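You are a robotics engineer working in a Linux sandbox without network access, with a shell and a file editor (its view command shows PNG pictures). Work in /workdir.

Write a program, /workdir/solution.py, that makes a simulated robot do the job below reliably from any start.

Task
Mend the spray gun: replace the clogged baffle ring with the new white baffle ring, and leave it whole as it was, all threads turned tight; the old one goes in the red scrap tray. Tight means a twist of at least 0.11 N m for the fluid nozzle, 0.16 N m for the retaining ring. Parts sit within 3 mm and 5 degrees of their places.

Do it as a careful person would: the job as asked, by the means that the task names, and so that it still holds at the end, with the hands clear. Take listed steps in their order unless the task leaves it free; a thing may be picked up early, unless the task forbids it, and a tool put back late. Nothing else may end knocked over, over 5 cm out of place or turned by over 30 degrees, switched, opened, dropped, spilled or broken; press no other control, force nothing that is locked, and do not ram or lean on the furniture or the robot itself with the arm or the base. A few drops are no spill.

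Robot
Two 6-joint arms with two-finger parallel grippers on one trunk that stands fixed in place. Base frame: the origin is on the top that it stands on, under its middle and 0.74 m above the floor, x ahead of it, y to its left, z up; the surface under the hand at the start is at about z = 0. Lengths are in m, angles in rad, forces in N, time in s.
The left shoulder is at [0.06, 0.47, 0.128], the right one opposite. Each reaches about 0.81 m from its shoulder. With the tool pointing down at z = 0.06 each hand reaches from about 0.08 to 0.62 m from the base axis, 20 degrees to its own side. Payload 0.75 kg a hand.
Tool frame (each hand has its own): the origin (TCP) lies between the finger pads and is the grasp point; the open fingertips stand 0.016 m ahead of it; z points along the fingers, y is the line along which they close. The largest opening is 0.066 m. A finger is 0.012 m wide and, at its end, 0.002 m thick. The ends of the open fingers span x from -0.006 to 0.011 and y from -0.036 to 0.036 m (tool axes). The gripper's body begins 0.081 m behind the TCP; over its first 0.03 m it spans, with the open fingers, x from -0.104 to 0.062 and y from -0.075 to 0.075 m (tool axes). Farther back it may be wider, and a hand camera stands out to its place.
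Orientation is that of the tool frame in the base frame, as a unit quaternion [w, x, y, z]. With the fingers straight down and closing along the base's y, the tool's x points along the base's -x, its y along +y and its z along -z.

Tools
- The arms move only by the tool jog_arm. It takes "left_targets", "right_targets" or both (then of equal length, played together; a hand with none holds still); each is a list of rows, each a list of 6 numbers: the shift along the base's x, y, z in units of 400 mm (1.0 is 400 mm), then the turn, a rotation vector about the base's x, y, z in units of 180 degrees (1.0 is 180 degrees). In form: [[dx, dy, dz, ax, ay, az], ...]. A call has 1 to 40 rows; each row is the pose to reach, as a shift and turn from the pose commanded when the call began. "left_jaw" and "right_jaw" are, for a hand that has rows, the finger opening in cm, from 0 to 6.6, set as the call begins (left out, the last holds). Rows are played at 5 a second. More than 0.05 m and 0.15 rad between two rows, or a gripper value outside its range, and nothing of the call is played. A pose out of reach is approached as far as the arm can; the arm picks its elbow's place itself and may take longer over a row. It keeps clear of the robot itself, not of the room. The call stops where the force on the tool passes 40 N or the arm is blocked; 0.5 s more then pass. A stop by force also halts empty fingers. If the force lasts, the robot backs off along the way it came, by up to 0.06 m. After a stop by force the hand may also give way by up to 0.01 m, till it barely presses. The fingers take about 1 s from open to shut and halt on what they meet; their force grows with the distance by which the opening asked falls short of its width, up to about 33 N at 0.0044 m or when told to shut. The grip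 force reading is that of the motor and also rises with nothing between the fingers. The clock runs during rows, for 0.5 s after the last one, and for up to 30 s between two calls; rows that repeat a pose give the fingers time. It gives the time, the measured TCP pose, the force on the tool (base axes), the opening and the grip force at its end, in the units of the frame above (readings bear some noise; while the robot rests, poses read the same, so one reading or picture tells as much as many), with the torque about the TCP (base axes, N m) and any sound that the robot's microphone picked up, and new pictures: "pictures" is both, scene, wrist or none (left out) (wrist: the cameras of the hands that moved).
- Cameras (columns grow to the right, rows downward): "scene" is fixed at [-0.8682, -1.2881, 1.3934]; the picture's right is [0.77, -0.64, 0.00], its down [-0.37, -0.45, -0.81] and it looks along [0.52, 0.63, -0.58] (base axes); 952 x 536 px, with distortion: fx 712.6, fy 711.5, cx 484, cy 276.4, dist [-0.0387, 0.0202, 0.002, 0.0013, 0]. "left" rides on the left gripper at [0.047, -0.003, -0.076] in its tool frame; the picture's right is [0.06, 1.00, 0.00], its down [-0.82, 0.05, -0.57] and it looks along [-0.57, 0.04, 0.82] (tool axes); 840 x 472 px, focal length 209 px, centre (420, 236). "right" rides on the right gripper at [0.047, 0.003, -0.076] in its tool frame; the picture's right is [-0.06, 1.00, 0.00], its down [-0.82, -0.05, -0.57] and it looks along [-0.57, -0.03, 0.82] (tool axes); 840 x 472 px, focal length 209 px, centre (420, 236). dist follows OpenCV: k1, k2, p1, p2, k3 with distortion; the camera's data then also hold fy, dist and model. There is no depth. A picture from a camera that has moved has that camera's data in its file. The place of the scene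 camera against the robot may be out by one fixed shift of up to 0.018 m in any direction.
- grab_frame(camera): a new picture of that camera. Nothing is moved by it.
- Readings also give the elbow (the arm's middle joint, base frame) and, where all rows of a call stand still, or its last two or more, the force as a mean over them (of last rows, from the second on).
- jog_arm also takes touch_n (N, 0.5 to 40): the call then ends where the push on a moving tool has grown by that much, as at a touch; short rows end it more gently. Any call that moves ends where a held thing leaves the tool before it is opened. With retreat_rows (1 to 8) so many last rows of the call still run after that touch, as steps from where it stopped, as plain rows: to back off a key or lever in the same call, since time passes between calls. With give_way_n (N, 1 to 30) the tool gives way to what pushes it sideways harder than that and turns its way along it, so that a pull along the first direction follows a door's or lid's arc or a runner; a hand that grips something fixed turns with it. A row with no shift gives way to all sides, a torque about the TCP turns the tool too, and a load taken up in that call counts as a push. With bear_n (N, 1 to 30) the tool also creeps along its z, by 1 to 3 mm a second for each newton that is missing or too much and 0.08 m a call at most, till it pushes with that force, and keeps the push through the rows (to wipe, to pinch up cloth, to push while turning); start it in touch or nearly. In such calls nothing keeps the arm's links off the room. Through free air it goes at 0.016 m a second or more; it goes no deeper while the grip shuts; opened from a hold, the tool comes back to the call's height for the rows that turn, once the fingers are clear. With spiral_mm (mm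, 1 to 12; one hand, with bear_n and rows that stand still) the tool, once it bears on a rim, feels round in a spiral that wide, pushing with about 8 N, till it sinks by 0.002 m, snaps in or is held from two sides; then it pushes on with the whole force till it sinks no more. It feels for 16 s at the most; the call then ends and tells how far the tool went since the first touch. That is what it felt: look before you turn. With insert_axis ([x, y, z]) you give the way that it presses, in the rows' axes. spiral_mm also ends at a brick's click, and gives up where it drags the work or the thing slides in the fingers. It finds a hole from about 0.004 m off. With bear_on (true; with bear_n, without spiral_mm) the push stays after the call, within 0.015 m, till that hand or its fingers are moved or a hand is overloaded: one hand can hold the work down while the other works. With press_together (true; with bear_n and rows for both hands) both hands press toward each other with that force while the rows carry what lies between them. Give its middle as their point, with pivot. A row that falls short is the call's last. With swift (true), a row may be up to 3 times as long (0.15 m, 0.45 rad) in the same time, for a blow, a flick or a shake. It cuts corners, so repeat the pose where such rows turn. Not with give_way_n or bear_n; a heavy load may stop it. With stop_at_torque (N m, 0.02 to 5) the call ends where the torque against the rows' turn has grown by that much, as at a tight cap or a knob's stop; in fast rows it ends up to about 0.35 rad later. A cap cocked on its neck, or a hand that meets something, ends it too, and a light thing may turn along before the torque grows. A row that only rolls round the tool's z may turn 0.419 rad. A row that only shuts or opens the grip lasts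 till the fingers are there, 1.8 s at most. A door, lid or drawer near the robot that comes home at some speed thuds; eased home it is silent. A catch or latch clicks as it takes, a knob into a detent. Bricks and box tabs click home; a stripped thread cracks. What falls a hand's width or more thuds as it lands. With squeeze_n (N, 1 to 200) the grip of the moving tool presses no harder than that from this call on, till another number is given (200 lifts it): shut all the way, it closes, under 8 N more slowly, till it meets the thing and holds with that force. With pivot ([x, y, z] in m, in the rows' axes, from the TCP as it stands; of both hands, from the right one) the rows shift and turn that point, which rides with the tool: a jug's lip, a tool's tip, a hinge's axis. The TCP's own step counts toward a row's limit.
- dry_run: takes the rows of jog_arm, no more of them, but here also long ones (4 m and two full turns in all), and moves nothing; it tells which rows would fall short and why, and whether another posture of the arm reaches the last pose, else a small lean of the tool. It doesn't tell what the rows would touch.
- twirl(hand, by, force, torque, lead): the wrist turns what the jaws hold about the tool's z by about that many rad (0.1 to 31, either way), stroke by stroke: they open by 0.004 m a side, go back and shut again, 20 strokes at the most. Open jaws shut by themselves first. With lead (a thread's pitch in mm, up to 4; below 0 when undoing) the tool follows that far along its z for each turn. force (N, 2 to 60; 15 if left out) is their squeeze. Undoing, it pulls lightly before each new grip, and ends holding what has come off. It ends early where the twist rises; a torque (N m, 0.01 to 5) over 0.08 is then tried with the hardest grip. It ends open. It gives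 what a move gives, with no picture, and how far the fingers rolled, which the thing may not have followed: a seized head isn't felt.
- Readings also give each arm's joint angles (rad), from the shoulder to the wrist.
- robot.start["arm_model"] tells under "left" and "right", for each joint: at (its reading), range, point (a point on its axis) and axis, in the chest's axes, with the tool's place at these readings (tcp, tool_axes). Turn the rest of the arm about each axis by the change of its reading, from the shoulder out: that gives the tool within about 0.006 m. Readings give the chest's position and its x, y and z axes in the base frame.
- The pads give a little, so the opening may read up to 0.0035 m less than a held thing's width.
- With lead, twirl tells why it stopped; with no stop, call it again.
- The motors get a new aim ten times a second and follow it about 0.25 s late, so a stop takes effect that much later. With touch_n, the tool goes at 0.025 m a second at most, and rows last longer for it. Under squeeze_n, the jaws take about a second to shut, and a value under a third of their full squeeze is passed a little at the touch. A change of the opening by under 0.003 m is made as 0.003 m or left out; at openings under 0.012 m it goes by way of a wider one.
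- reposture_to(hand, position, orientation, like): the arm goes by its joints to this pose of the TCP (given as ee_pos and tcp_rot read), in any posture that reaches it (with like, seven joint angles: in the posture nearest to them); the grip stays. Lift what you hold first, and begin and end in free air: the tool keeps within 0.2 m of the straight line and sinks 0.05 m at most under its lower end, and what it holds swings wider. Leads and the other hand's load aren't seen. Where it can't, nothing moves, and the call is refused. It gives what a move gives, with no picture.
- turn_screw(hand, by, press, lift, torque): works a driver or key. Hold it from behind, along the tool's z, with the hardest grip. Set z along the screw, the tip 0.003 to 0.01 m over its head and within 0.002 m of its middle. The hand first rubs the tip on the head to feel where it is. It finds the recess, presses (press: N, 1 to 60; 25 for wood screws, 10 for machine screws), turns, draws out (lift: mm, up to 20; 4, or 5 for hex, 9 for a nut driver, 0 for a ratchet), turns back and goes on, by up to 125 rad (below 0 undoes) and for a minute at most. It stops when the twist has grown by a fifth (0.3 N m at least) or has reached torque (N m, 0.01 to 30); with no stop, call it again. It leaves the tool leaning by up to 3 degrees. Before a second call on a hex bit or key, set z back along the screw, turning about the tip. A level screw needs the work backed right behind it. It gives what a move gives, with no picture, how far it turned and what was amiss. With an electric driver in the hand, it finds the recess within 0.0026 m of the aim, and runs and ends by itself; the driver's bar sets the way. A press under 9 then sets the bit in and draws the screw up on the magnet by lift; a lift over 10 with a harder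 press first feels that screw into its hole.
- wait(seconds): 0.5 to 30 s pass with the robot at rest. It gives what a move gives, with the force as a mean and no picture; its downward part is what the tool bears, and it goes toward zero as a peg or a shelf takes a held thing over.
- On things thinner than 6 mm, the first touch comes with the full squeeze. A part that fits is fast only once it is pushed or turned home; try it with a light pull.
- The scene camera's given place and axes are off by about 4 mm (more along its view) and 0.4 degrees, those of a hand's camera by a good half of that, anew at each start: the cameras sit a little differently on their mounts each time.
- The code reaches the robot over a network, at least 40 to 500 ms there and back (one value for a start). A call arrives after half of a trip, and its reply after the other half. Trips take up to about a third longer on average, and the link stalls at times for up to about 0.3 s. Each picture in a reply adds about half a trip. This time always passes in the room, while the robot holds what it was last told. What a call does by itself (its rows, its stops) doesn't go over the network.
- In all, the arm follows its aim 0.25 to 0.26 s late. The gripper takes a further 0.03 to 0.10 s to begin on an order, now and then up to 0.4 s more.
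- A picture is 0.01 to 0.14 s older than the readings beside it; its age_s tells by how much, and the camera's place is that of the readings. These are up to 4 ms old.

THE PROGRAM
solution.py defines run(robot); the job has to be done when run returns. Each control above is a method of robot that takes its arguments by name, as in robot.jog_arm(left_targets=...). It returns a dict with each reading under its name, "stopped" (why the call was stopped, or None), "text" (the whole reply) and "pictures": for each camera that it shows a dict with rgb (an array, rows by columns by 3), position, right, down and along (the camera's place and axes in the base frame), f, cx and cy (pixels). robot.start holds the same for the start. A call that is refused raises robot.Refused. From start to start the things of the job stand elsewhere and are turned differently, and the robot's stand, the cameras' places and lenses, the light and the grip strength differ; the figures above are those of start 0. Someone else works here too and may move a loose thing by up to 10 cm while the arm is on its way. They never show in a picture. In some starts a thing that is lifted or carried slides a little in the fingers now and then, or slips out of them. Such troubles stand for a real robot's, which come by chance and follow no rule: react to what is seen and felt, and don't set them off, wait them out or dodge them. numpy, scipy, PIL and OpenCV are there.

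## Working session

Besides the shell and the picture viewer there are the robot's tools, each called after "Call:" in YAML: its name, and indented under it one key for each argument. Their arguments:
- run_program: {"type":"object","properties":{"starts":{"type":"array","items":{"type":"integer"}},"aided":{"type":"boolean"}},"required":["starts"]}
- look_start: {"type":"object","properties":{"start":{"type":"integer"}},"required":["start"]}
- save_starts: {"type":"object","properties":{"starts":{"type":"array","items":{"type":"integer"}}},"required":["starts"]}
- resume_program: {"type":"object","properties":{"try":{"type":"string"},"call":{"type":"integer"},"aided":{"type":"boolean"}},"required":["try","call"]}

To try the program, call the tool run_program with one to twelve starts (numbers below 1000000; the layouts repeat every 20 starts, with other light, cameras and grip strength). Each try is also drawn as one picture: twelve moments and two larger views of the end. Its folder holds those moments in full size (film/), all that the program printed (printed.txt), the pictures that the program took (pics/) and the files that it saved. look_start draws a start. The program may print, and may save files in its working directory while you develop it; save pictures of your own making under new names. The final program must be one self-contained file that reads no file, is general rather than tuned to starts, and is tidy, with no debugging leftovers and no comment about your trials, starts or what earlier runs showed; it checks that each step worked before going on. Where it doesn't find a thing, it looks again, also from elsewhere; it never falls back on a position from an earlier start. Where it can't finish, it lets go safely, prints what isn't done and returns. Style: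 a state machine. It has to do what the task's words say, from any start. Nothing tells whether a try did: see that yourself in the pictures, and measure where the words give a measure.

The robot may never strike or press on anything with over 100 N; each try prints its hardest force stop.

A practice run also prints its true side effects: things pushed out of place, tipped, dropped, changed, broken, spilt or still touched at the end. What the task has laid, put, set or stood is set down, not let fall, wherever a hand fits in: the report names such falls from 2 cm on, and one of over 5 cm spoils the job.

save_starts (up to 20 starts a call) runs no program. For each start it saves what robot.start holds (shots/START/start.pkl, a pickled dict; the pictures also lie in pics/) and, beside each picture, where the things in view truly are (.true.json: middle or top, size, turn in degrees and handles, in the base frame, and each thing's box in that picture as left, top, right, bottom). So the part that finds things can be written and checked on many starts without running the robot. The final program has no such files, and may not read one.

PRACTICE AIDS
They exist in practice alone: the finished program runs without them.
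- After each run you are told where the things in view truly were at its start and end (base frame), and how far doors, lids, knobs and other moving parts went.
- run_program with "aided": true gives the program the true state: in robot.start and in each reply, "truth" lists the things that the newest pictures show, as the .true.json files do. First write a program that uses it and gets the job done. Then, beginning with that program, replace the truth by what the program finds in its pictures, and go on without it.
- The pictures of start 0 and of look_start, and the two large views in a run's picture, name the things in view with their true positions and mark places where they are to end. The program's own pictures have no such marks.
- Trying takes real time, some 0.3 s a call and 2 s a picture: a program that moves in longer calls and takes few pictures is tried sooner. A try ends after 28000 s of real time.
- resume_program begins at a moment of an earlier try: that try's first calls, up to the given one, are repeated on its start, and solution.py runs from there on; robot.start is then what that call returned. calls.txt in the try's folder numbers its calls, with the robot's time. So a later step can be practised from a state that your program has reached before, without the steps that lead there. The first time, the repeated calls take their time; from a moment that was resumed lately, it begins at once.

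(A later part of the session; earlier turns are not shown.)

```bash
cd /workdir; cat src/10_geometry.py src/20_vision.py src/30_models.py
```

```text
"""Mend the spray gun: take its head apart, change the baffle ring and put the head together again.

Each hand finds the things by laying models of them on its own camera's pictures, and corrects its pose
by the same fit. The job is the state machine STATES, at the end of the file.
"""

import collections
import itertools

import cv2
import numpy as np
from scipy.spatial import ConvexHull
from scipy.spatial.transform import Rotation

MM = 0.001
DEG = np.pi / 180
UP = np.array([0.0, 0.0, 1.0])
HEADINGS = np.arange(0, 360, 15) * DEG


# ---------------------------------------------------------------- geometry

def rot(vector):
    return Rotation.from_rotvec(vector).as_matrix()


def rotvec(matrix):
    return Rotation.from_matrix(matrix).as_rotvec()


def unit(vector):
    return vector / (np.linalg.norm(vector, axis=-1, keepdims=True) + 1e-12)


def ramp(x, low, high):
    return np.clip((x - low) / (high - low), 0, 1)


def wrap(angle, period=2 * np.pi):
    return (angle + period / 2) % period - period / 2


def circle(count):
    angles = np.arange(count) * 2 * np.pi / count
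    return np.c_[np.cos(angles), np.sin(angles), np.zeros(count)]


def downward(heading, lean=0.0):
    """Tool orientation with the fingers down, swung forward by `lean`, turned about the vertical."""
    return rot(UP * heading) @ rot([0, -lean, 0]) @ np.diag([-1.0, 1.0, -1.0])


class Pose:
    """A rigid transform; calling it maps points."""

    def __init__(self, R=None, t=(0, 0, 0)):
        self.R = np.eye(3) if R is None else np.array(R, float)
        self.t = np.array(t, float)

    @staticmethod
    def upright(x, y, z=0.0, yaw=0.0):
        return Pose(rot(UP * yaw), [x, y, z])

    def __matmul__(self, other):
        return Pose(self.R @ other.R, self.R @ other.t + self.t)

    def __call__(self, points):
        return np.asarray(points) @ self.R.T + self.t

    def inv(self):
        return Pose(self.R.T, -self.R.T @ self.t)

    def shifted(self, shift):
        return Pose(self.R, self.t + shift)

    def nudged(self, twist):
        """Turned about its own origin by twist[:3], shifted by twist[3:]."""
        return Pose(rot(twist[:3]) @ self.R, self.t + twist[3:])

    def twist_from(self, other):
        return np.r_[rotvec(self.R @ other.R.T), self.t - other.t]

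    @property
    def yaw(self):
        return np.arctan2(-self.R[0, 1], self.R[1, 1])

    @property
    def azimuth(self):
        """The way in which its z axis leans."""
        return np.arctan2(self.R[1, 2], self.R[0, 2])

    @property
    def tilt(self):
        return np.arccos(np.clip(self.R[2, 2], -1, 1))

    @property
    def aslant(self):
        return np.sin(self.tilt) > 0.3


# ------------------------------------------------------------------ solids
# A solid gives points on its outline as seen from an eye (with their tangents and a point
# inside), and tells which other points it hides. Sizes are given in millimetres.

class Box:
    """A box with rounded edges."""

    def __init__(self, x, y, z, colour=None, radius=0.0, spacing=6.0):
        self.low, self.high = np.sort([x, y, z], axis=1).T * MM
        self.colour, self.radius = colour, radius * MM
        self.middle = (self.low + self.high) / 2
        self.hull = np.array(list(itertools.product(*zip(self.low, self.high))))
        half = (self.high - self.low) / 2 - self.radius
        points, tangents, across = [], [], []
        for axis in range(3):
            count = int(2 * half[axis] / (spacing * MM))
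            first, second = np.eye(3)[(axis + 1) % 3], np.eye(3)[(axis + 2) % 3]
            for a, b in [(1, 1), (1, -1), (-1, 1), (-1, -1)]:
                for along in (np.arange(count) + 0.5) / max(count, 1) * 2 - 1:
                    points.append(self.middle + half * (np.eye(3)[axis] * along + a * first + b * second))
                    tangents.append(np.eye(3)[axis])
                    across.append([a * first, b * second])
        self.points, self.tangents, self.across = map(np.array, (points, tangents, across))

    def outline(self, eye):
        view = np.einsum('nij,nj->ni', self.across, eye - self.points)
        sine = np.minimum(self.radius / (np.linalg.norm(view, axis=1, keepdims=True) + 1e-9), 1)
        view = unit(view)
        side = np.sign(view[:, :1] - view[:, 1:]) * view[:, ::-1] * [-1, 1]
        normal = sine * view + np.sqrt(1 - sine ** 2) * side
        seen = normal.min(axis=1) >= 0
        points = self.points + self.radius * np.einsum('ni,nij->nj', normal, self.across)
        return points[seen], self.tangents[seen], np.tile(self.middle, (seen.sum(), 1))

    def hides(self, eye, points):
        ray = points - eye + 1e-9
        grow = 0.8 * MM - 0.3 * self.radius
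        a, b = (self.low - grow - eye) / ray, (self.high + grow - eye) / ray
        return blocks(ray, np.minimum(a, b).max(axis=1), np.maximum(a, b).min(axis=1))


class Basin(Box):
    """A box that is open at the top."""

    def hides(self, eye, points):
        return np.zeros(len(points), bool)


class Drum:
    """A cylinder about the z axis. `rims` names what of it gives a dependable edge: the far or near
    half of its top rim, the rim of a bore, the near half of its bottom rim, its sides."""

    def __init__(self, radius, z, colour=None, rims='far near', count=48):
        self.radius, (self.bottom, self.top) = radius * MM, np.array(z) * MM
        self.colour, self.rims = colour, rims.split()
        self.out = circle(count)
        self.hull = np.vstack([self.out * self.radius + UP * z for z in (self.bottom, self.top)])

    def outline(self, eye):
        facing = self.out @ eye > self.radius
        parts = []
        for name, z, seen, inside in [('far', self.top, ~facing, 0), ('near', self.top, facing, 0),
                                      ('bore', self.top, facing | ~facing, 2), ('bottom', self.bottom, facing, 0)]:
            if name in self.rims:
                rim = self.out[seen] * self.radius
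                parts.append((rim + UP * z, np.cross(UP, self.out[seen]), rim * inside + UP * z))
        distance = np.hypot(eye[0], eye[1])
        if 'sides' in self.rims and distance > 1.3 * self.radius:
            heights = np.arange(self.bottom + 2 * MM, self.top - MM, 3 * MM)[:, None] * UP
            for sign in (-1, 1):
                angle = np.arctan2(eye[1], eye[0]) + sign * np.arccos(self.radius / distance)
                foot = self.radius * np.array([np.cos(angle), np.sin(angle), 0])
                parts.append((foot + heights, np.tile(UP, (len(heights), 1)), heights))
        return tuple(np.vstack(column) for column in zip(*parts))

    def hides(self, eye, points):
        ray = points - eye + 1e-9
        grow = 0.6 * MM
        a, b = (ray[:, :2] ** 2).sum(axis=1), ray[:, :2] @ eye[:2]
        square = b * b - a * (eye[:2] @ eye[:2] - (self.radius + grow) ** 2)
        root = np.sqrt(np.maximum(square, 0))
        low, high = (self.bottom - grow - eye[2]) / ray[:, 2], (self.top + grow - eye[2]) / ray[:, 2]
        return (square > 0) & blocks(ray, np.maximum((-b - root) / a, np.minimum(low, high)),
                                     np.minimum((-b + root) / a, np.maximum(low, high)))


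class Holes:
    """Eight dark holes in a circle on a level face."""

    colour = 'hole'

    def __init__(self, pitch, radius, z):
        self.middles = np.repeat(circle(8) * pitch + UP * z, 8, axis=0) * MM
        self.hull = self.middles + np.tile(circle(8), (8, 1)) * radius * MM

    def outline(self, eye):
        return self.hull, np.cross(UP, unit(self.hull - self.middles)), self.middles

    def hides(self, eye, points):
        return np.zeros(len(points), bool)


class Convex:
    """The convex hull of some corners."""

    def __init__(self, corners):
        self.hull = np.array(corners) * MM
        self.middle = self.hull.mean(axis=0)
        self.planes = np.unique(ConvexHull(self.hull).equations.round(9), axis=0)

    def hides(self, eye, points):
        ray = points - eye
        slope = ray @ self.planes[:, :3].T + 1e-12
        crossing = (0.6 * MM - self.planes @ np.r_[eye, 1]) / slope
        return blocks(ray, np.where(slope < 0, crossing, -9).max(axis=1), np.where(slope > 0, crossing, 9).min(axis=1))


class Turned:
    """A body of revolution that gives its outer outline from any side. It is made of convex pieces,
    each a list of (radius, z)."""

    def __init__(self, colour, *pieces):
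        self.colour = colour
        self.pieces = [Convex(np.vstack([circle(24) * radius + UP * z for radius, z in piece])) for piece in pieces]
        self.hull = np.vstack([piece.hull for piece in self.pieces])

    def outline(self, eye):
        parts = []
        for piece in self.pieces:
            rays, (along, *across) = piece.hull - eye, np.linalg.svd([piece.middle - eye])[2]
            flat = rays @ np.transpose(across) / (rays @ along)[:, None] * np.linalg.norm(piece.middle - eye)
            order = cv2.convexHull(np.float32(flat / MM), returnPoints=False)[:, 0]
            order = np.r_[order, order[0]]
            lengths = np.r_[0, np.cumsum(np.linalg.norm(np.diff(flat[order], axis=0), axis=1))]
            place = np.interp(np.arange(0, lengths[-1], 1.8 * MM), lengths, np.arange(len(order)))
            first, second = piece.hull[order[place.astype(int)]], piece.hull[order[place.astype(int) + 1]]
            points = first + (place % 1)[:, None] * (second - first)
            free = ~np.any([other.hides(eye, 2 * points - eye) & (other is not piece) for other in self.pieces], axis=0)
            parts.append((points[free], unit(second - first)[free], np.tile(piece.middle, (free.sum(), 1))))
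        return tuple(np.vstack(column) for column in zip(*parts))

    def hides(self, eye, points):
        return np.any([piece.hides(eye, points) for piece in self.pieces], axis=0)


class Wedge(Convex):
    """A block that tapers in x from its foot to its top; all its edges in sight count."""

    colour = 'metal'

    def __init__(self, foot, top, y, z):
        super().__init__([[a, b, height] for height, x in zip(z, (foot, top)) for a in x for b in y])
        corners = self.hull
        on = abs(np.c_[corners, np.ones(8)] @ self.planes.T) < 1e-7
        points, tangents, faces = [], [], []
        for a, b in itertools.combinations(range(8), 2):
            edge = corners[b] - corners[a]
            if (on[a] & on[b]).sum() == 2 and np.linalg.norm(edge) > 4 * MM:
                for share in (0.2, 0.4, 0.6, 0.8):
                    points.append(corners[a] + share * edge)
                    tangents.append(unit(edge))
                    faces.append(on[a] & on[b])
        self.points, self.tangents, self.faces = map(np.array, (points, tangents, faces))

    def outline(self, eye):
        seen = (self.faces & (self.planes @ np.r_[eye, 1] > 0)).any(axis=1)
        return self.points[seen], self.tangents[seen], np.tile(self.middle, (seen.sum(), 1))


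class Finger:
    """The three straight edges of a fingertip as the hand camera sees them, in the tool frame."""

    CORNERS = np.array([[14.9, 17.0, -20], [8.05, 0.4, 16.2], [-1.8, 0.0, 15.3], [-14.8, 3.6, -19.7]]) * MM
    colour = 'dark'

    def __init__(self, side, gap):
        self.corners = (self.CORNERS + [0, gap / 2, 0]) * [1, side, 1]

    def outline(self, eye):
        points, tangents = [], []
        for i, shares in enumerate([np.linspace(.1, .93, 14), np.linspace(.25, .75, 4), np.linspace(.07, .95, 14)]):
            edge = self.corners[i + 1] - self.corners[i]
            points.append(self.corners[i] + shares[:, None] * edge)
            tangents.append(np.tile(unit(edge), (len(shares), 1)))
        points = np.vstack(points)
        return points, np.vstack(tangents), np.tile(self.corners.mean(axis=0), (len(points), 1))

    def hides(self, eye, points):
        return np.zeros(len(points), bool)


class Blind:
    """A solid that only hides others."""

    colour = None

    def __init__(self, solid):
        self.hides = solid.hides


def blocks(ray, enter, leave):
    return (enter < leave) & (leave > 0) & (enter < 1 - 2.5 * MM / np.linalg.norm(ray, axis=1))


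class Body:
    """Solids at a pose. `slack` is how far a fit may expect it to be from its prior: turn (3), shift (3)."""

    def __init__(self, solids, pose, slack=(0,) * 6):
        self.solids, self.pose, self.slack = solids, pose, np.array(slack, float)
        self.prior = None
        self.support = self.edges = 0.0

    def seen(self, share, least):
        """Whether the last fit found enough of its outline."""
        return self.support > max(share * self.edges, least)

    def shadow(self):
        return Body([Blind(solid) for solid in self.solids], self.pose)


def slack(tilt=0.0, yaw=0.0, xy=0.0, z=0.0):
    return np.array([tilt * DEG, tilt * DEG, yaw * DEG, xy * MM, xy * MM, z * MM])


def grid(reach, step):
    """All twists within a reach, a step apart."""
    axes = [np.arange(-round(r / s), round(r / s) + 1) * s if r else [0.0] for r, s in zip(reach, step)]
    return np.stack(np.meshgrid(*axes), axis=-1).reshape(-1, 6)


# ------------------------------------------------------------------ vision

COARSE, MEDIUM, FINE = [16, 12, 10, 8, 6, 4, 3, 2, 2], [8, 6, 4, 3, 2, 2], [3, 3, 2, 2]     # pixels, fit by fit


class View:
    """A hand camera's picture, with maps of how much each pixel looks like each material."""

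    TABLE = (-0.05, -0.12)      # log(red / green), log(blue / green) of the bench top

    def __init__(self, picture):
        self.rgb = np.asarray(picture['rgb'])
        self.focal = np.array([picture['f'], picture.get('fy', picture['f'])])
        self.centre = np.array([picture['cx'], picture['cy']]) - 0.5
        if 'dist' in picture:
            matrix = np.array([[self.focal[0], 0, self.centre[0]], [0, self.focal[1], self.centre[1]], [0, 0, 1]])
            self.rgb = cv2.undistort(self.rgb, matrix, np.asarray(picture['dist'], float))
        self.size = np.array(self.rgb.shape[1::-1])
        image = cv2.GaussianBlur(self.rgb.astype(np.float32), (0, 0), 0.6)
        self.glare = ramp(image[..., 2], 235, 250) * ramp(image[..., 2] - image[..., 0], 10, 30)     # washed-out blue
        red, blue = self.chroma(image)
        bench = ((abs(red - self.TABLE[0]) < 0.075) & (abs(blue - self.TABLE[1]) < 0.1)
                 & (image[..., 1] > 60) & (image[..., 1] < 235))
        if bench.mean() > 0.03:
            cast = [self.TABLE[0] - np.median(red[bench]), 0, self.TABLE[1] - np.median(blue[bench])]
            image *= np.exp(cast).astype(np.float32)
        self.image = image
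        self.red, self.blue = self.chroma(image)
        self.maps = {}
        self.covered = np.zeros(self.rgb.shape[:2], np.uint8)

    @staticmethod
    def chroma(image):
        logs = np.log(image + 8)
        return logs[..., 0] - logs[..., 1], logs[..., 2] - logs[..., 1]

    def material(self, name):
        if name not in self.maps:
            red, blue, light = self.red, self.blue, self.image.max(axis=2)
< truncated lines 370-450 >
...6)
        shade = shade[rows[:, None], inner[best][:, None] + window]
        step = shade[:, 1:3].mean(axis=1) - shade[:, -3:-1].mean(axis=1)
        slope = np.einsum('nkc,nc->nk', shade[:, :-2] - shade[:, 2:], unit(step))
        slope = np.maximum(slope - 0.4 * slope.max(axis=1, keepdims=True), 0) + 1e-9
        offsets = steps[inner[best]] + 0.5 * (slope @ window[1:-1]) / slope.sum(axis=1)
        return offsets, ramp(drop[rows, best], 0.2, 0.6) * ramp(np.linalg.norm(step, axis=1), 8, 35)

    def outlines(self, camera, bodies):
        """The outline points in sight, as (body, colour, points, pixels, outward normals)."""
        pieces = []
        for body in bodies:
            eye = body.pose.inv()(camera.t)
            for solid in body.solids:
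                if solid.colour:
                    points, tangents, inside = solid.outline(eye)
                    pieces.append((body, solid, body.pose(points), tangents @ body.pose.R.T, body.pose(inside)))
        if not pieces:
            return []
        points, tangents, inside = (np.vstack([piece[k] for piece in pieces]) for k in (2, 3, 4))
        owner = np.repeat(np.arange(len(pieces)), [len(piece[2]) for piece in pieces])
        to_camera = camera.inv()
        pixels = self.project(to_camera(points))
        normals = unit(self.project(to_camera(points + 1e-4 * tangents)) - pixels)[:, ::-1] * [-1, 1]
        normals *= np.sign(((pixels - self.project(to_camera(inside))) * normals).sum(axis=1))[:, None]
        seen = ((to_camera(points)[:, 2] > 0.02) & (pixels > 4).all(axis=1) & (pixels < self.size - 5).all(axis=1)
                & (abs((unit(points - camera.t) * tangents).sum(axis=1)) < 0.97))
        seen[seen] = self.covered[tuple(np.round(pixels[seen]).astype(int).T[::-1])] == 0
        for body in bodies:
            local = body.pose.inv()
            eye, others = local(camera.t), local(points)
            for solid in body.solids:
                own = np.array([piece[0] is body and piece[1] is solid for piece in pieces])[owner]
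                seen &= own | ~solid.hides(eye, others)
        chosen = [seen & (owner == k) for k in range(len(pieces))]
        return [(piece[0], piece[1].colour, points[c], pixels[c], normals[c])
                for piece, c in zip(pieces, chosen) if c.any()]

    def edginess(self, pixels, normals, colour, span):
        """How much the material seems to end at each pixel, across the given normals."""
        if colour == 'metal':
            across, along = (np.linalg.norm(self.change(self.image, pixels, span * way), axis=-1)
                             for way in (normals, normals[:, ::-1] * [-1, 1]))
            score = (across - along) / (across + along + 10 * span)
        elif colour == 'hole':
            rise = -self.change(self.image, pixels, span * normals).sum(axis=-1)
            score = rise / (abs(rise) + 35 * span)
        else:
            score = self.change(self.material(colour), pixels, (span + 0.5) * normals)
        return score * (self.sample(self.covered, pixels) == 0) * ((pixels > 0) & (pixels < self.size)).all(axis=-1)

    def score(self, camera, bodies, twists, others, span):
        """How well the bodies' outlines lie on the picture's edges after each twist about the first one's origin."""
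        origin, turns = bodies[0].pose.t, Rotation.from_rotvec(twists[:, :3]).as_matrix()
        score, count = np.zeros(len(twists)), 10
        for owner, colour, points, _, normals in self.outlines(camera, [*bodies, *others]):
            if owner in bodies:
                moved = (points - origin) @ turns.transpose(0, 2, 1) + origin + twists[:, None, 3:]
                score += self.edginess(self.project(camera.inv()(moved)), normals, colour, span).sum(axis=1)
                count += len(points)
        return score / count

    def search(self, camera, bodies, reach, step, others=(), span=1.0):
        return search([(self, camera)], bodies, reach, step, others, span)

    def fit(self, tool, mount, tool_slack, bodies, reaches, start=None):
        """Lay the bodies' outlines on the picture's edges by moving the tool and the bodies within
        their slack. Returns the tool's pose; updates each body's pose and support."""
        slacks = np.concatenate([tool_slack] + [body.slack for body in bodies])
        priors = [tool] + [body.prior or body.pose for body in bodies]
        tool = start or tool
        for reach in reaches:
            camera = tool @ mount
            hessian, gradient = np.eye(len(slacks)), np.zeros(len(slacks))
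            for body in bodies:
                body.support = body.edges = 0.0
            for body, colour, points, pixels, normals in self.outlines(camera, bodies):
                offsets, trust = self.find_edges(pixels, normals, colour, reach)
                body.support += (trust * (abs(offsets) < 1.2)).sum()
                body.edges += len(offsets)
                depth = camera.inv()(points)[:, 2:]
                pull = np.c_[normals * self.focal, -((pixels - self.centre) * normals).sum(axis=1)] / depth @ camera.R.T
                jacobian = np.zeros((len(points), len(slacks)))
                jacobian[:, :6] = -np.c_[np.cross(points - tool.t, pull), pull]
                column = 6 * (1 + bodies.index(body))
                jacobian[:, column:column + 6] = np.c_[np.cross(points - body.pose.t, pull), pull]
                jacobian *= slacks
                spread = max(0.5, reach / 3)
                weights = trust / (spread ** 2 + offsets ** 2)
                hessian += jacobian.T @ (jacobian * weights[:, None])
                gradient += jacobian.T @ (weights * offsets)
            poses = [tool] + [body.pose for body in bodies]
            drift = np.concatenate([pose.twist_from(prior) for pose, prior in zip(poses, priors)])
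            step = np.linalg.solve(hessian, gradient - drift / np.maximum(slacks, 1e-6) * (slacks > 0)) * slacks
            tool = tool.nudged(step[:6])
            for body, twist in zip(bodies, step[6:].reshape(-1, 6)):
                body.pose = body.pose.nudged(twist)
        return tool

    def island(self, camera, core, shore):
        """How clearly something stands out at some points, while nothing does at others (0 to 1)."""
        core, shore = (self.sample(self.material('odd'), self.project(camera.inv()(points))[None]).mean()
                       for points in (core, shore))
        return ramp(core, 0.25, 0.55) * ramp(-shore, -0.22, -0.1)

    def blobs(self, camera, colour, z, least=12):
        """The patches of a material, largest first, as points at the height z."""
        mask = ((self.material(colour) > 0.6) & (self.covered == 0)).astype(np.uint8)
        mask = cv2.morphologyEx(mask, cv2.MORPH_OPEN, np.ones((2, 2)))
        count, labels, stats, _ = cv2.connectedComponentsWithStats(mask)
        found = []
        for label in sorted(range(1, count), key=lambda k: -stats[k, cv2.CC_STAT_AREA])[:20]:
            if stats[label, cv2.CC_STAT_AREA] >= least:
                points, below = self.on_level(camera, np.argwhere(labels == label)[:, ::-1], z)
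                if below.mean() > 0.5:
                    found.append(points[below])
        return found


def search(shots, bodies, reach, step, others=(), span=1.0):
    """The twist that best lays the bodies on some views, each with its camera's pose, and its score."""
    twists = grid(reach, step)
    score = np.mean([view.score(camera, bodies, twists, others, span) for view, camera in shots], axis=0)
    score -= 0.02 * ((twists / np.maximum(reach, 1e-9)) ** 2).sum(axis=1)
    return twists[score.argmax()], score.max()


# ------------------------------------------------------------------ things
# The gun's frame stands on the bench under the spray axis, with x away from the grip.
# A part's frame is at the middle of its underside.

class Station:
    """A thing on the bench that a hand takes its bearings from. It is looked for around patches
    of a colour that lie at `mark` in its frame, and looks the same after a turn by `period`.
    A `crown` is what it bears at first, and tells its ends apart."""

    def __init__(self, name, solids=(), colour=None, mark=(0, 0, 0), period=0, floor=0, crown=()):
        self.name, self.solids, self.colour, self.period, self.crown = name, solids, colour, period, crown
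        self.mark, self.floor = np.array(mark) * MM, floor * MM


class Part:
    """A part of the gun's head. `postures` gives its solids for each tilt (in degrees) at which it can lie.
    In millimetres: its width between the pads; how far the fingertips stay above its underside; the heights
    of that underside on the gun where it is home, where it rests before it is screwed on, and where it clears
    all; and its place along the board. `contrast` is how well it stands out on the bench."""

    def __init__(self, name, postures, width, tip, home, rest, clear, spot=0, tight=0.0, period=0, contrast=1.0):
        self.name, self.tight, self.period, self.contrast = name, tight, period * DEG, contrast
        self.postures = {tilt * DEG: solids for tilt, solids in postures.items()}
        self.solids, self.shape, *_ = postures.values()
        self.figure = postures[max(tilt for tilt in postures if tilt < 180)]      # its full outline from any side
        self.width, self.tip, self.home, self.rest, self.clear, self.spot = (
            np.array([width, tip, home, rest, clear, spot]) * MM)
        self.guided = self.rest + 0.2 * (self.clear - self.rest)       # below this it can only slide home
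        self.radius = self.solids[0].radius
        self.hull = np.vstack([solid.hull for solid in self.solids])
        self.height = self.hull[:, 2].max()
        self.middle = UP * min(self.height / 2, self.tip + 5 * MM)

    def posture(self, pose):
        return min(self.postures, key=lambda tilt: abs(tilt - pose.tilt))

    def on_side(self, pose):
        return 0 < self.posture(pose) < np.pi

    def body(self, pose):
        return Body(self.postures[self.posture(pose)], pose)

    def turns(self):
        """The orientations in which it is looked for on the bench."""
        return [rot(UP * yaw) @ rot([tilt, 0, 0]) for tilt in self.postures
                for yaw in (np.arange(0, 360, 30) * DEG if 0 < tilt < np.pi else [0.0])]

    def resting(self, R, point):
        """Its pose, turned by R, with its middle over a point and its lowest edge at that point's height."""
        return Pose(R, point - np.r_[(R @ self.middle)[:2], (self.hull @ R[2]).min()])

    def settled(self, pose, z):
        """How it comes to lie on a level at z when it is let go at a pose."""
        R = rot(unit(np.cross(UP, pose.R[:, 2])) * (self.posture(pose) - pose.tilt)) @ pose.R
        return self.resting(R, np.r_[pose(self.middle)[:2], z])

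    @staticmethod
    def squared(inside):
        """Its pose in the tool frame, once the pads have drawn it square."""
        return inside.nudged(np.r_[np.cross(inside.R[:, 2], unit(inside.R[:, 2] * [1, 0, 1])), 0, -inside.t[1], 0])

    def grasp(self, pose, heading, lean, skew=None):
        """The tool's pose for taking it. Given a skew, the heading keeps that angle to the way in which it lies."""
        if pose.aslant:
            heading += 0 if skew is None else wrap(pose.azimuth + skew - heading, np.pi)
            point, deeper = pose(self.middle), np.clip(self.radius - 10 * MM, 0, 6 * MM) * self.on_side(pose)
        else:
            above = self.tip + 5 * MM * (np.cos(lean) + abs(np.sin(lean)))
            point, deeper = pose(UP * (self.height - above if self.posture(pose) else above)), 0.0
        return Pose(downward(heading, lean), point) @ Pose(t=UP * deeper - PAD)


PAD = np.array([3, 0, 11]) * MM                                 # the middle of the pads, in the tool frame
GUN = Station('spray gun', [
    Box((-128.3, 40.1), (-50, 50), (0, 9.5), 'vice', 3),
    Box((-114.2, -51.1), (15.4, 38.4), (8, 82.7), 'vice', 3.1),
    Box((-114.2, -51.1), (-15.4, -38.4), (8, 82.7), 'vice', 3.1),
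    Box((-114, -49), (-15, 15), (60, 85)), Box((-150, 0), (-11, 11), (60, 90)), Box((-90, 0), (-8, 8), (100, 112)),
    Box((0, 40), (-10, 10), (40, 125)), Box((-112, -52), (-66, -58), (45, 55)), Drum(14, (12, 130))],
    'vice', (-55, 0, 30), 2 * np.pi, 9.5, crown=[Drum(23.4, (136.3, 160.3), 'ring', 'far')])
BOARD = Station('parts board', [Box((-110, 110), (-60, 60), (0, 8), 'wood', spacing=8)], 'wood', (0, 0, 8), np.pi, 8)
TRAY = Station('scrap tray', [Basin((-65, 65), (-50, 50), (0, 28), 'red', 3)], 'red', (0, 0, 20), np.pi, 4)
BENCH = Station('bench')
PERCH = Station('top of the gun')                               # where a part that has fallen may hang askew
POST = [Drum(18.2, (132, 144.6)), Drum(4.5, (145, 162)), Drum(4.04, (160, 165.1), 'metal', count=16)]
NECK = [Drum(18.2, (132, 144.6), 'metal')] + POST[1:]          # its rim is dependable only where it is bare
PIN = np.array([-75, 20, 14.5]) * MM                            # where the spare baffle sits on the board
PIN_RADIUS = 7.5 * MM

RING = Part('retaining ring',
            {0: [Drum(23.4, (0, 24), 'ring'), Drum(14.17, (23, 24), 'ring', 'bore')],
             90: [Turned('ring', [(23.4, 0), (23.4, 24)])],
             180: [Drum(23.4, (24, 0), 'ring'), Drum(19, (1, 0), 'metal', 'bore')]},
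            45.2, 5, 136.3, 141.3, 194, 82, tight=0.16)
CAP = Part('air cap',
           {0: [Drum(16.2, (0, 2.5), 'brass', 'bottom'), Drum(13.65, (2, 27.1), 'brass', 'far'),
                Drum(3.3, (26, 27.1), 'metal', 'bore', 16), Wedge((7.3, 13.1), (10.5, 12.9), (-3.8, 3.8), (27.1, 37.8)),
                Wedge((-7.3, -13.1), (-10.5, -12.9), (-3.8, 3.8), (27.1, 37.8))],
            **dict.fromkeys((96, 133), [Turned('brass', [(16.2, 0), (16.2, 2.5)], [(13.65, 2), (13.65, 27.1)])])},
           27, 11, 152.8, 152.8, 184, 33, period=180)
NOZZLE = Part('fluid nozzle',
              {0: [Drum(9.8, (0, 13.2), 'metal', 'far near bottom', 32), Drum(6, (13, 18)),
                   Drum(1.97, (20, 27.8), 'metal', count=16)],
               90: [Turned('metal', [(9.3, 0), (9.3, 13.2), (1.8, 22.5)], [(1.8, 22), (1.8, 27.8)])],
               119: [Turned('metal', [(9.2, 0), (9.2, 13.2)], [(6, 13), (1.8, 22.5), (1.8, 27.8)]),
                     Drum(4.8, (1, 0), 'metal', 'bore', 20)]},
              18.5, 3, 152.8, 157.3, 168, -20, tight=0.11, contrast=0.62)
OLD_BAFFLE, NEW_BAFFLE = (
    Part(name,
         {0: [Drum(16.5, (0, 8.4), 'metal', 'far'), Drum(5.04, (7, 8.4), 'metal', 'bore', 20), Holes(11.5, 1.7, 8.4)],
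          90: [Turned('metal', [(16.5, 0), (16.5, 8.4)])],
          180: [Drum(16.5, (8.4, 0), 'metal', 'far'), Drum(5.04, (1, 0), 'metal', 'bore', 20)]},
         32, 2.3, 145, 145, 168, period=45)
    for name in ('clogged baffle ring', 'white baffle ring'))

MOUNTS = {'right': Pose(rot([-0.4683, -0.4975, 1.5752]), [0.047, 0.003, -0.076]),
          'left': Pose(rot([-0.4903, -0.4607, 1.4596]), [0.047, -0.003, -0.076])}
```

```bash
cd /workdir; sed -n 28,115p src/20_vision.py; cat src/40_arm.py
```

```text
            image *= np.exp(cast).astype(np.float32)
        self.image = image
        self.red, self.blue = self.chroma(image)
        self.maps = {}
        self.covered = np.zeros(self.rgb.shape[:2], np.uint8)

    @staticmethod
    def chroma(image):
        logs = np.log(image + 8)
        return logs[..., 0] - logs[..., 1], logs[..., 2] - logs[..., 1]

    def material(self, name):
        if name not in self.maps:
            red, blue, light = self.red, self.blue, self.image.max(axis=2)
            self.maps[name] = {
                'vice': lambda: ramp(blue, -0.02, 0.2) * ramp(red, -0.75, -0.45),
                'ring': lambda: np.maximum(ramp(-red, 0.25, 0.5) * ramp(blue, -0.15, 0.05), self.glare),
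                'brass': lambda: ramp(-blue, 0.25, 0.6) * ramp(red, -0.25, -0.05) * ramp(-blue - 1.5 * red, -0.1, 0.15),
                'wood': lambda: ramp(red - blue, 0.15, 0.42) * ramp(-red, -0.5, -0.35),
                'red': lambda: ramp(red, 0.15, 0.5) * ramp(blue + 0.5 * red, -0.1, 0.1),
                'paper': lambda: np.maximum(ramp(red, -0.01, 0.03) * ramp(light, 70, 100), ramp(light, 242, 250))
                * ramp(-red, -0.16, -0.12) * ramp(blue, -0.2, -0.15),
                'dark': lambda: ramp(-light, -110, -60),
                'odd': lambda: self.oddness() * ramp(light, 25, 70),
            }[name]().astype(np.float32)
        return self.maps[name]

    def oddness(self):
        """How much each pixel differs in hue from most of those around it."""
        chroma = np.dstack([self.red, self.blue])
        coded = np.uint8(np.clip(chroma[::4, ::4, [0, 1, 1]] * 120 + 128, 0, 255))
        ground = (cv2.resize(cv2.medianBlur(coded, 23), self.rgb.shape[1::-1])[..., :2] - 128.0) / 120
        return ramp(np.linalg.norm(chroma - ground, axis=2) / (0.06 + 0.5 * np.linalg.norm(ground, axis=2)), 0.3, 0.9)

    def project(self, points):
        """Pixels of points in the camera frame."""
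        return points[..., :2] / np.maximum(points[..., 2:], 1e-3) * self.focal + self.centre

    def on_level(self, camera, pixels, z):
        """Where the rays through the pixels meet the height z, and whether they go down to it."""
        pixels = np.atleast_2d(pixels)
        rays = np.c_[(pixels - self.centre) / self.focal, np.ones(len(pixels))] @ camera.R.T
        return camera.t + rays * ((z - camera.t[2]) / np.minimum(rays[:, 2:], -1e-3)), rays[:, 2] < -0.1

    @staticmethod
    def sample(image, pixels):
        pixels = pixels.astype(np.float32)
        return cv2.remap(image, pixels[..., 0], pixels[..., 1], cv2.INTER_LINEAR, borderMode=cv2.BORDER_REPLICATE)

    def change(self, image, pixels, way):
        return self.sample(image, pixels - way) - self.sample(image, pixels + way)

    def cover_fingers(self, mount, gap):
        for side in (-1, 1):
            a, b, c, d = self.project(mount.inv()(Finger(side, gap).corners))
            far = [[self.centre[0] + side * 2000, a[1] - 25], a + [0, -12]]
            outline = np.array(far + [a, b, c, c + 4 * (d - c), [self.centre[0] + side * 2000, 2000]])
            cv2.fillPoly(self.covered, [outline.astype(np.int32)], 1)
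        self.covered = cv2.dilate(self.covered, np.ones((5, 5), np.uint8))

    def paint(self, points, inside=1, edge=7):
        """Mask the edge of the outline of some points in the camera frame; mask its inside, clear it or leave it."""
        if points[:, 2].min() > 0.005:
            outline = cv2.convexHull(self.project(points).round().astype(np.int32))
            if inside is not None:
                cv2.fillConvexPoly(self.covered, outline, inside)
            cv2.polylines(self.covered, [outline], True, 1, edge)

    def cover(self, camera, body):
        """Mask a body, all but a bore that is wide enough to look through."""
        place = camera.inv() @ body.pose
        self.paint(place(np.vstack([solid.hull for solid in body.solids])))
        for solid in body.solids:
            if isinstance(solid, Drum) and 'bore' in solid.rims and solid.radius > 10 * MM:
                self.paint(place(solid.out * solid.radius + UP * solid.top), 0)

    def find_edges(self, pixels, normals, colour, reach):
        """Along each outward normal: how far off the material ends, and how surely (0 to 1).
        Shiny metal has no colour of its own: any sharp step close by is taken for its edge."""
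        steps = np.arange(-reach - 4, reach + 4.01, 0.5)
        lines = pixels[:, None] + steps[:, None] * normals[:, None]
        sideways = (normals[:, ::-1] * [-1, 1])[:, None]
        shade = sum(self.sample(self.image, lines + k * sideways) for k in (-1, 0, 1)) / 3
        inner = np.arange(8, len(steps) - 8)
        if colour == 'metal':
            drop = np.linalg.norm(shade[:, inner - 2] - shade[:, inner + 2], axis=2)
            drop = drop / (drop + 20) * (reach <= 4)
        elif colour == 'hole':


# --------------------------------------------------------------------- arm

class Trouble(Exception):
    """A step did not work."""


class Arm:
    """One arm, moved in joint space so that each joint's friction and sag can be allowed for."""

    JOINTS = [0, 1, 3, 4, 5, 6]
    STICTION = np.array([3.5, 6.5, 8, 3.5, 4.5, 4]) * 1e-3     # how far the aim leads a moving joint
    BURDEN = np.array([0, 0.36, 0, 0, 0, 0])                    # and how much farther for each radian of sag
    SCATTER = np.array([2, 4, 4, 2, 2.5, 2]) * 1e-3            # how well a joint that moves can be placed
    TOLERANCE = np.array([0.6 * DEG, 0.6 * DEG, 1.0 * DEG, 0.4 * MM, 0.4 * MM, 1.5 * MM])
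    WRIST_STIFFNESS = 9.5                                       # N m per rad
    FRICTION_N = 14                                             # an upward force over this is a true touch
    SUBSETS = [np.array(s) for s in itertools.product([False, True], repeat=6)]

    def __init__(self, robot, side):
        self.robot, self.side = robot, side
        model, chest = robot.start['arm_model'][side], np.array(robot.start['chest position'])
        self.rest, self.limits, points, axes = (np.array(model[key], float)[self.JOINTS]
                                                for key in ('at', 'range', 'point', 'axis'))
        self.signs = np.where([1, 0, 0, 1, 0, 1], np.sign(axes[0, 2]), 1)       # the left arm is a mirror image
        self.rest, self.points, self.axes = self.rest * self.signs, points + chest, unit(axes) * self.signs[:, None]
        self.shoulder = self.points[1]
        self.rest_pose = Pose(Rotation.from_matrix(np.array(model['tool_axes']).T).as_matrix(), model['tcp'] + chest)
        self.error = np.zeros(6)                                # from the pose that is read to the true one
        self.sag = np.array([0, -16, -9, 0, 0, 0]) * 1e-3
        self.adrift = True                                      # whether the commanded pose is in doubt
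        self.take(robot.start)
        self.command, self.aim = Pose(downward(0), self.read.t), self.joints + self.sag

    def take(self, reply):
        self.posture = list(reply[self.side + '_joint angles'])
        self.joints = np.array(self.posture)[self.JOINTS] * self.signs
        self.gap = reply[self.side + '_finger_gap']
        self.torque = np.array(reply[self.side + '_wrist_torque'])
        self.leaning = reply[self.side + '_wrist_force'][2] > self.FRICTION_N
        self.read = self.forward(self.joints)[0]

    @property
    def pose(self):
        return self.read.nudged(self.error)

    def forward(self, joints):
        pose, axes, points = Pose(), [], []
        for angle, point, axis in zip(joints - self.rest, self.points, self.axes):
            axes.append(pose.R @ axis)
            points.append(pose(point))
            turn = rot(axis * angle)
            pose = pose @ Pose(turn, point - turn @ point)
        pose = pose @ self.rest_pose
        return pose, np.c_[axes, np.cross(axes, pose.t - np.array(points))].T

    def solve(self, pose, joints):
        """The joint readings at a true pose, next to the given ones; None where it is out of reach."""
        goal = Pose(rot(-self.error[:3]) @ pose.R, pose.t - self.error[3:])
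        for _ in range(25):
            there, jacobian = self.forward(joints)
            miss = goal.twist_from(there)
            if np.linalg.norm(miss) < 1e-5:
                joints = wrap(joints)
                inside = (joints > self.limits[:, 0] + 0.05) & (joints < self.limits[:, 1] - 0.05)
                return joints if inside.all() and 0.4 < joints[2] < 2.76 else None
            step = np.linalg.solve(jacobian.T @ jacobian + 1e-6 * np.eye(6), jacobian.T @ miss)
            joints = joints + step / max(1, abs(step).max() / 0.3)
        return None

    def reach(self, pose):
        """The joint readings at a true pose, in the elbow-up posture."""
        x, y, _ = pose.t - self.shoulder
        azimuth = np.arctan2(y, x)
        return self.solve(pose, np.array([azimuth, 0.2, 1.2, 0, 1.7, wrap(azimuth - pose.yaw)]))

    def elbow(self, joints):
        turned = rot(self.axes[0] * (joints[0] - self.rest[0])) @ rot(self.axes[1] * (joints[1] - self.rest[1]))
        return self.shoulder + turned @ (self.points[2] - self.shoulder)

    def anchor(self, pose):
        """Go to a pose in free air by an absolute order, so that the commanded pose is known."""
        x, y, z, w = Rotation.from_matrix(pose.R).as_quat()
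        self.take(self.robot.reposture_to(hand=self.side, position=pose.t.tolist(), orientation=[w, x, y, z],
                                          like=self.posture))
        aim = self.solve(pose.nudged(self.error), self.joints)
        self.command, self.aim, self.adrift = pose, self.joints if aim is None else aim, False

    def play(self, aims, jaw=None, **options):
        """Send joint aims as rows, with more between them where a step is too long."""
        if jaw is not None:
            options[self.side + '_jaw'] = round(float(jaw) * 100, 2)
        steps = [(self.aim, self.command)]
        for aim in aims:
            last, twist = steps[-1][0], self.forward(aim)[0].twist_from(steps[-1][1])
            count = int(max(np.linalg.norm(twist[:3]) / 0.142, np.linalg.norm(twist[3:]) / 0.04)) + 1
            steps += [(between, self.forward(between)[0]) for between in np.linspace(last, aim, count + 1)[1:]]
        for first in range(1, len(steps), 40):
            twists = [pose.twist_from(self.command) for _, pose in steps[first:first + 40]]
            rows = [np.r_[twist[3:] / 0.4, twist[:3] / np.pi].tolist() for twist in twists]
            reply = self.robot.jog_arm(**{self.side + '_targets': rows}, **options)
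            self.take(reply)
            self.aim, self.command = steps[first:first + 40][-1]
            if reply['stopped']:
                self.aim, self.command, self.adrift = self.joints, self.read, True
                raise Trouble(f'the {self.side} arm was stopped: {reply["stopped"]}')
            if np.linalg.norm(self.command.t - self.read.t) > 0.04:
                self.aim, self.command, self.adrift = self.joints, self.read, True
                self.anchor(self.read)
                raise Trouble(f'the {self.side} arm has fallen short')

    def follow(self, path, learn=0.25):
        """Run through joint positions, each joint's aim leading by its friction; end relaxed."""
        path = np.array(path)
        friction = self.STICTION + self.BURDEN * np.clip(-self.sag, 0.005, 0.025)
        lead = np.clip(np.diff(path, axis=0, prepend=[self.joints]) / 1e-4, -1, 1) * friction
        aims = list(path + self.sag + lead)
        self.play(aims + [aims[-1]] * 2 + [path[-1] + self.sag])
        if not self.leaning:
            self.sag += learn * np.clip(path[-1] - self.joints, -0.015, 0.015)

    def glide(self, target, pace=25 * MM):
        """Take the tool along a straight line, while the wrist's joints turn evenly to where they end."""
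        end, path = self.reach(target), []
        if end is None:
            raise Trouble(f'the {self.side} arm cannot reach {target.t.round(3)}')
        way = self.forward(end)[0].t - self.read.t
        count = int(max(np.linalg.norm(way) / pace, abs(end - self.joints).max() / 0.09)) + 1
        for share in np.arange(1, count + 1) / count:
            joints = self.joints + share * (end - self.joints)
            for _ in range(5):
                there, jacobian = self.forward(joints)
                joints[:3] += np.linalg.lstsq(jacobian[3:, :3], self.read.t + share * way - there.t, rcond=0.02)[0]
            path.append(joints)
        self.follow(path)

    def miss(self, target):
        """How many tolerances the tool is from a pose."""
        return np.linalg.norm(target.twist_from(self.pose) / self.TOLERANCE)

    def trim(self, target, learn=0.25):
        """Make a small move with just those joints that promise the closest result."""
        jacobian = self.forward(self.joints)[1] / self.TOLERANCE[:, None]
        wanted = target.twist_from(self.pose) / self.TOLERANCE
        options = []
        for subset in self.SUBSETS:
            step = np.zeros(6)
            step[subset] = np.linalg.lstsq(jacobian[:, subset], wanted, rcond=None)[0]
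            cost = ((wanted - jacobian @ step) ** 2).sum() + ((jacobian * self.SCATTER * subset) ** 2).sum()
            options.append((cost, step))
        step = min(options, key=lambda option: option[0])[1]
        count = 2 + int(np.linalg.norm(wanted[3:] * self.TOLERANCE[3:]) / (3 * MM))
        if step.any():
            self.follow([self.joints + step * (k + 1) / count for k in range(count)], learn)
        return step.any()

    def settle(self, target, within=1.2, tries=6):
        """Trim until the tool is within so many tolerances of a pose, or just over what it comes down on."""
        if np.linalg.norm(target.t - self.pose.t) > 12 * MM or self.miss(target) > 40:
            self.glide(target)
        for _ in range(tries):
            if self.leaning:
                target = Pose(target.R, [*target.t[:2], self.pose.t[2] + 2 * MM])
            if self.miss(target) < within or not self.trim(target):
                break

    def stir(self, target, radius):
        """Spiral out from a pose, and back to it the other way round."""
        shares = np.linspace(0.15, 1, 13)
        offsets = radius * np.sqrt(shares) * np.exp(3.5j * np.pi * shares)
        path = [self.solve(target.shifted([offset.real, offset.imag, 0]), self.joints)
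                for offset in [*offsets, *offsets[-2::-1], 0]]
        if all(joints is not None for joints in path):
            self.follow(path, learn=0)

    def roll(self, angle, press=0.0):
        """Turn the wrist alone (positive is clockwise from above), aiming `press` lower."""
        down = np.linalg.solve(self.forward(self.joints)[1], [0, 0, 0, 0, 0, -press])
        count = int(abs(angle) / 0.14) + 1
        aims = [self.aim + down + np.eye(6)[5] * angle * (k + 1) / count for k in range(count)]
        self.play(aims)

    def effort(self):
        """The wrist's clockwise twist, friction included: by its motor, and by how far it trails its aim."""
        return (self.torque[2] + self.WRIST_STIFFNESS * (self.aim[5] - self.joints[5] - 0.004)) / 2

    def jaws(self, gap, squeeze=None):
        """Open to a gap, or shut with a force, holding still."""
        options = {'squeeze_n': squeeze} if squeeze else {}
        self.play([self.aim] * 6, jaw=gap, **options)
```

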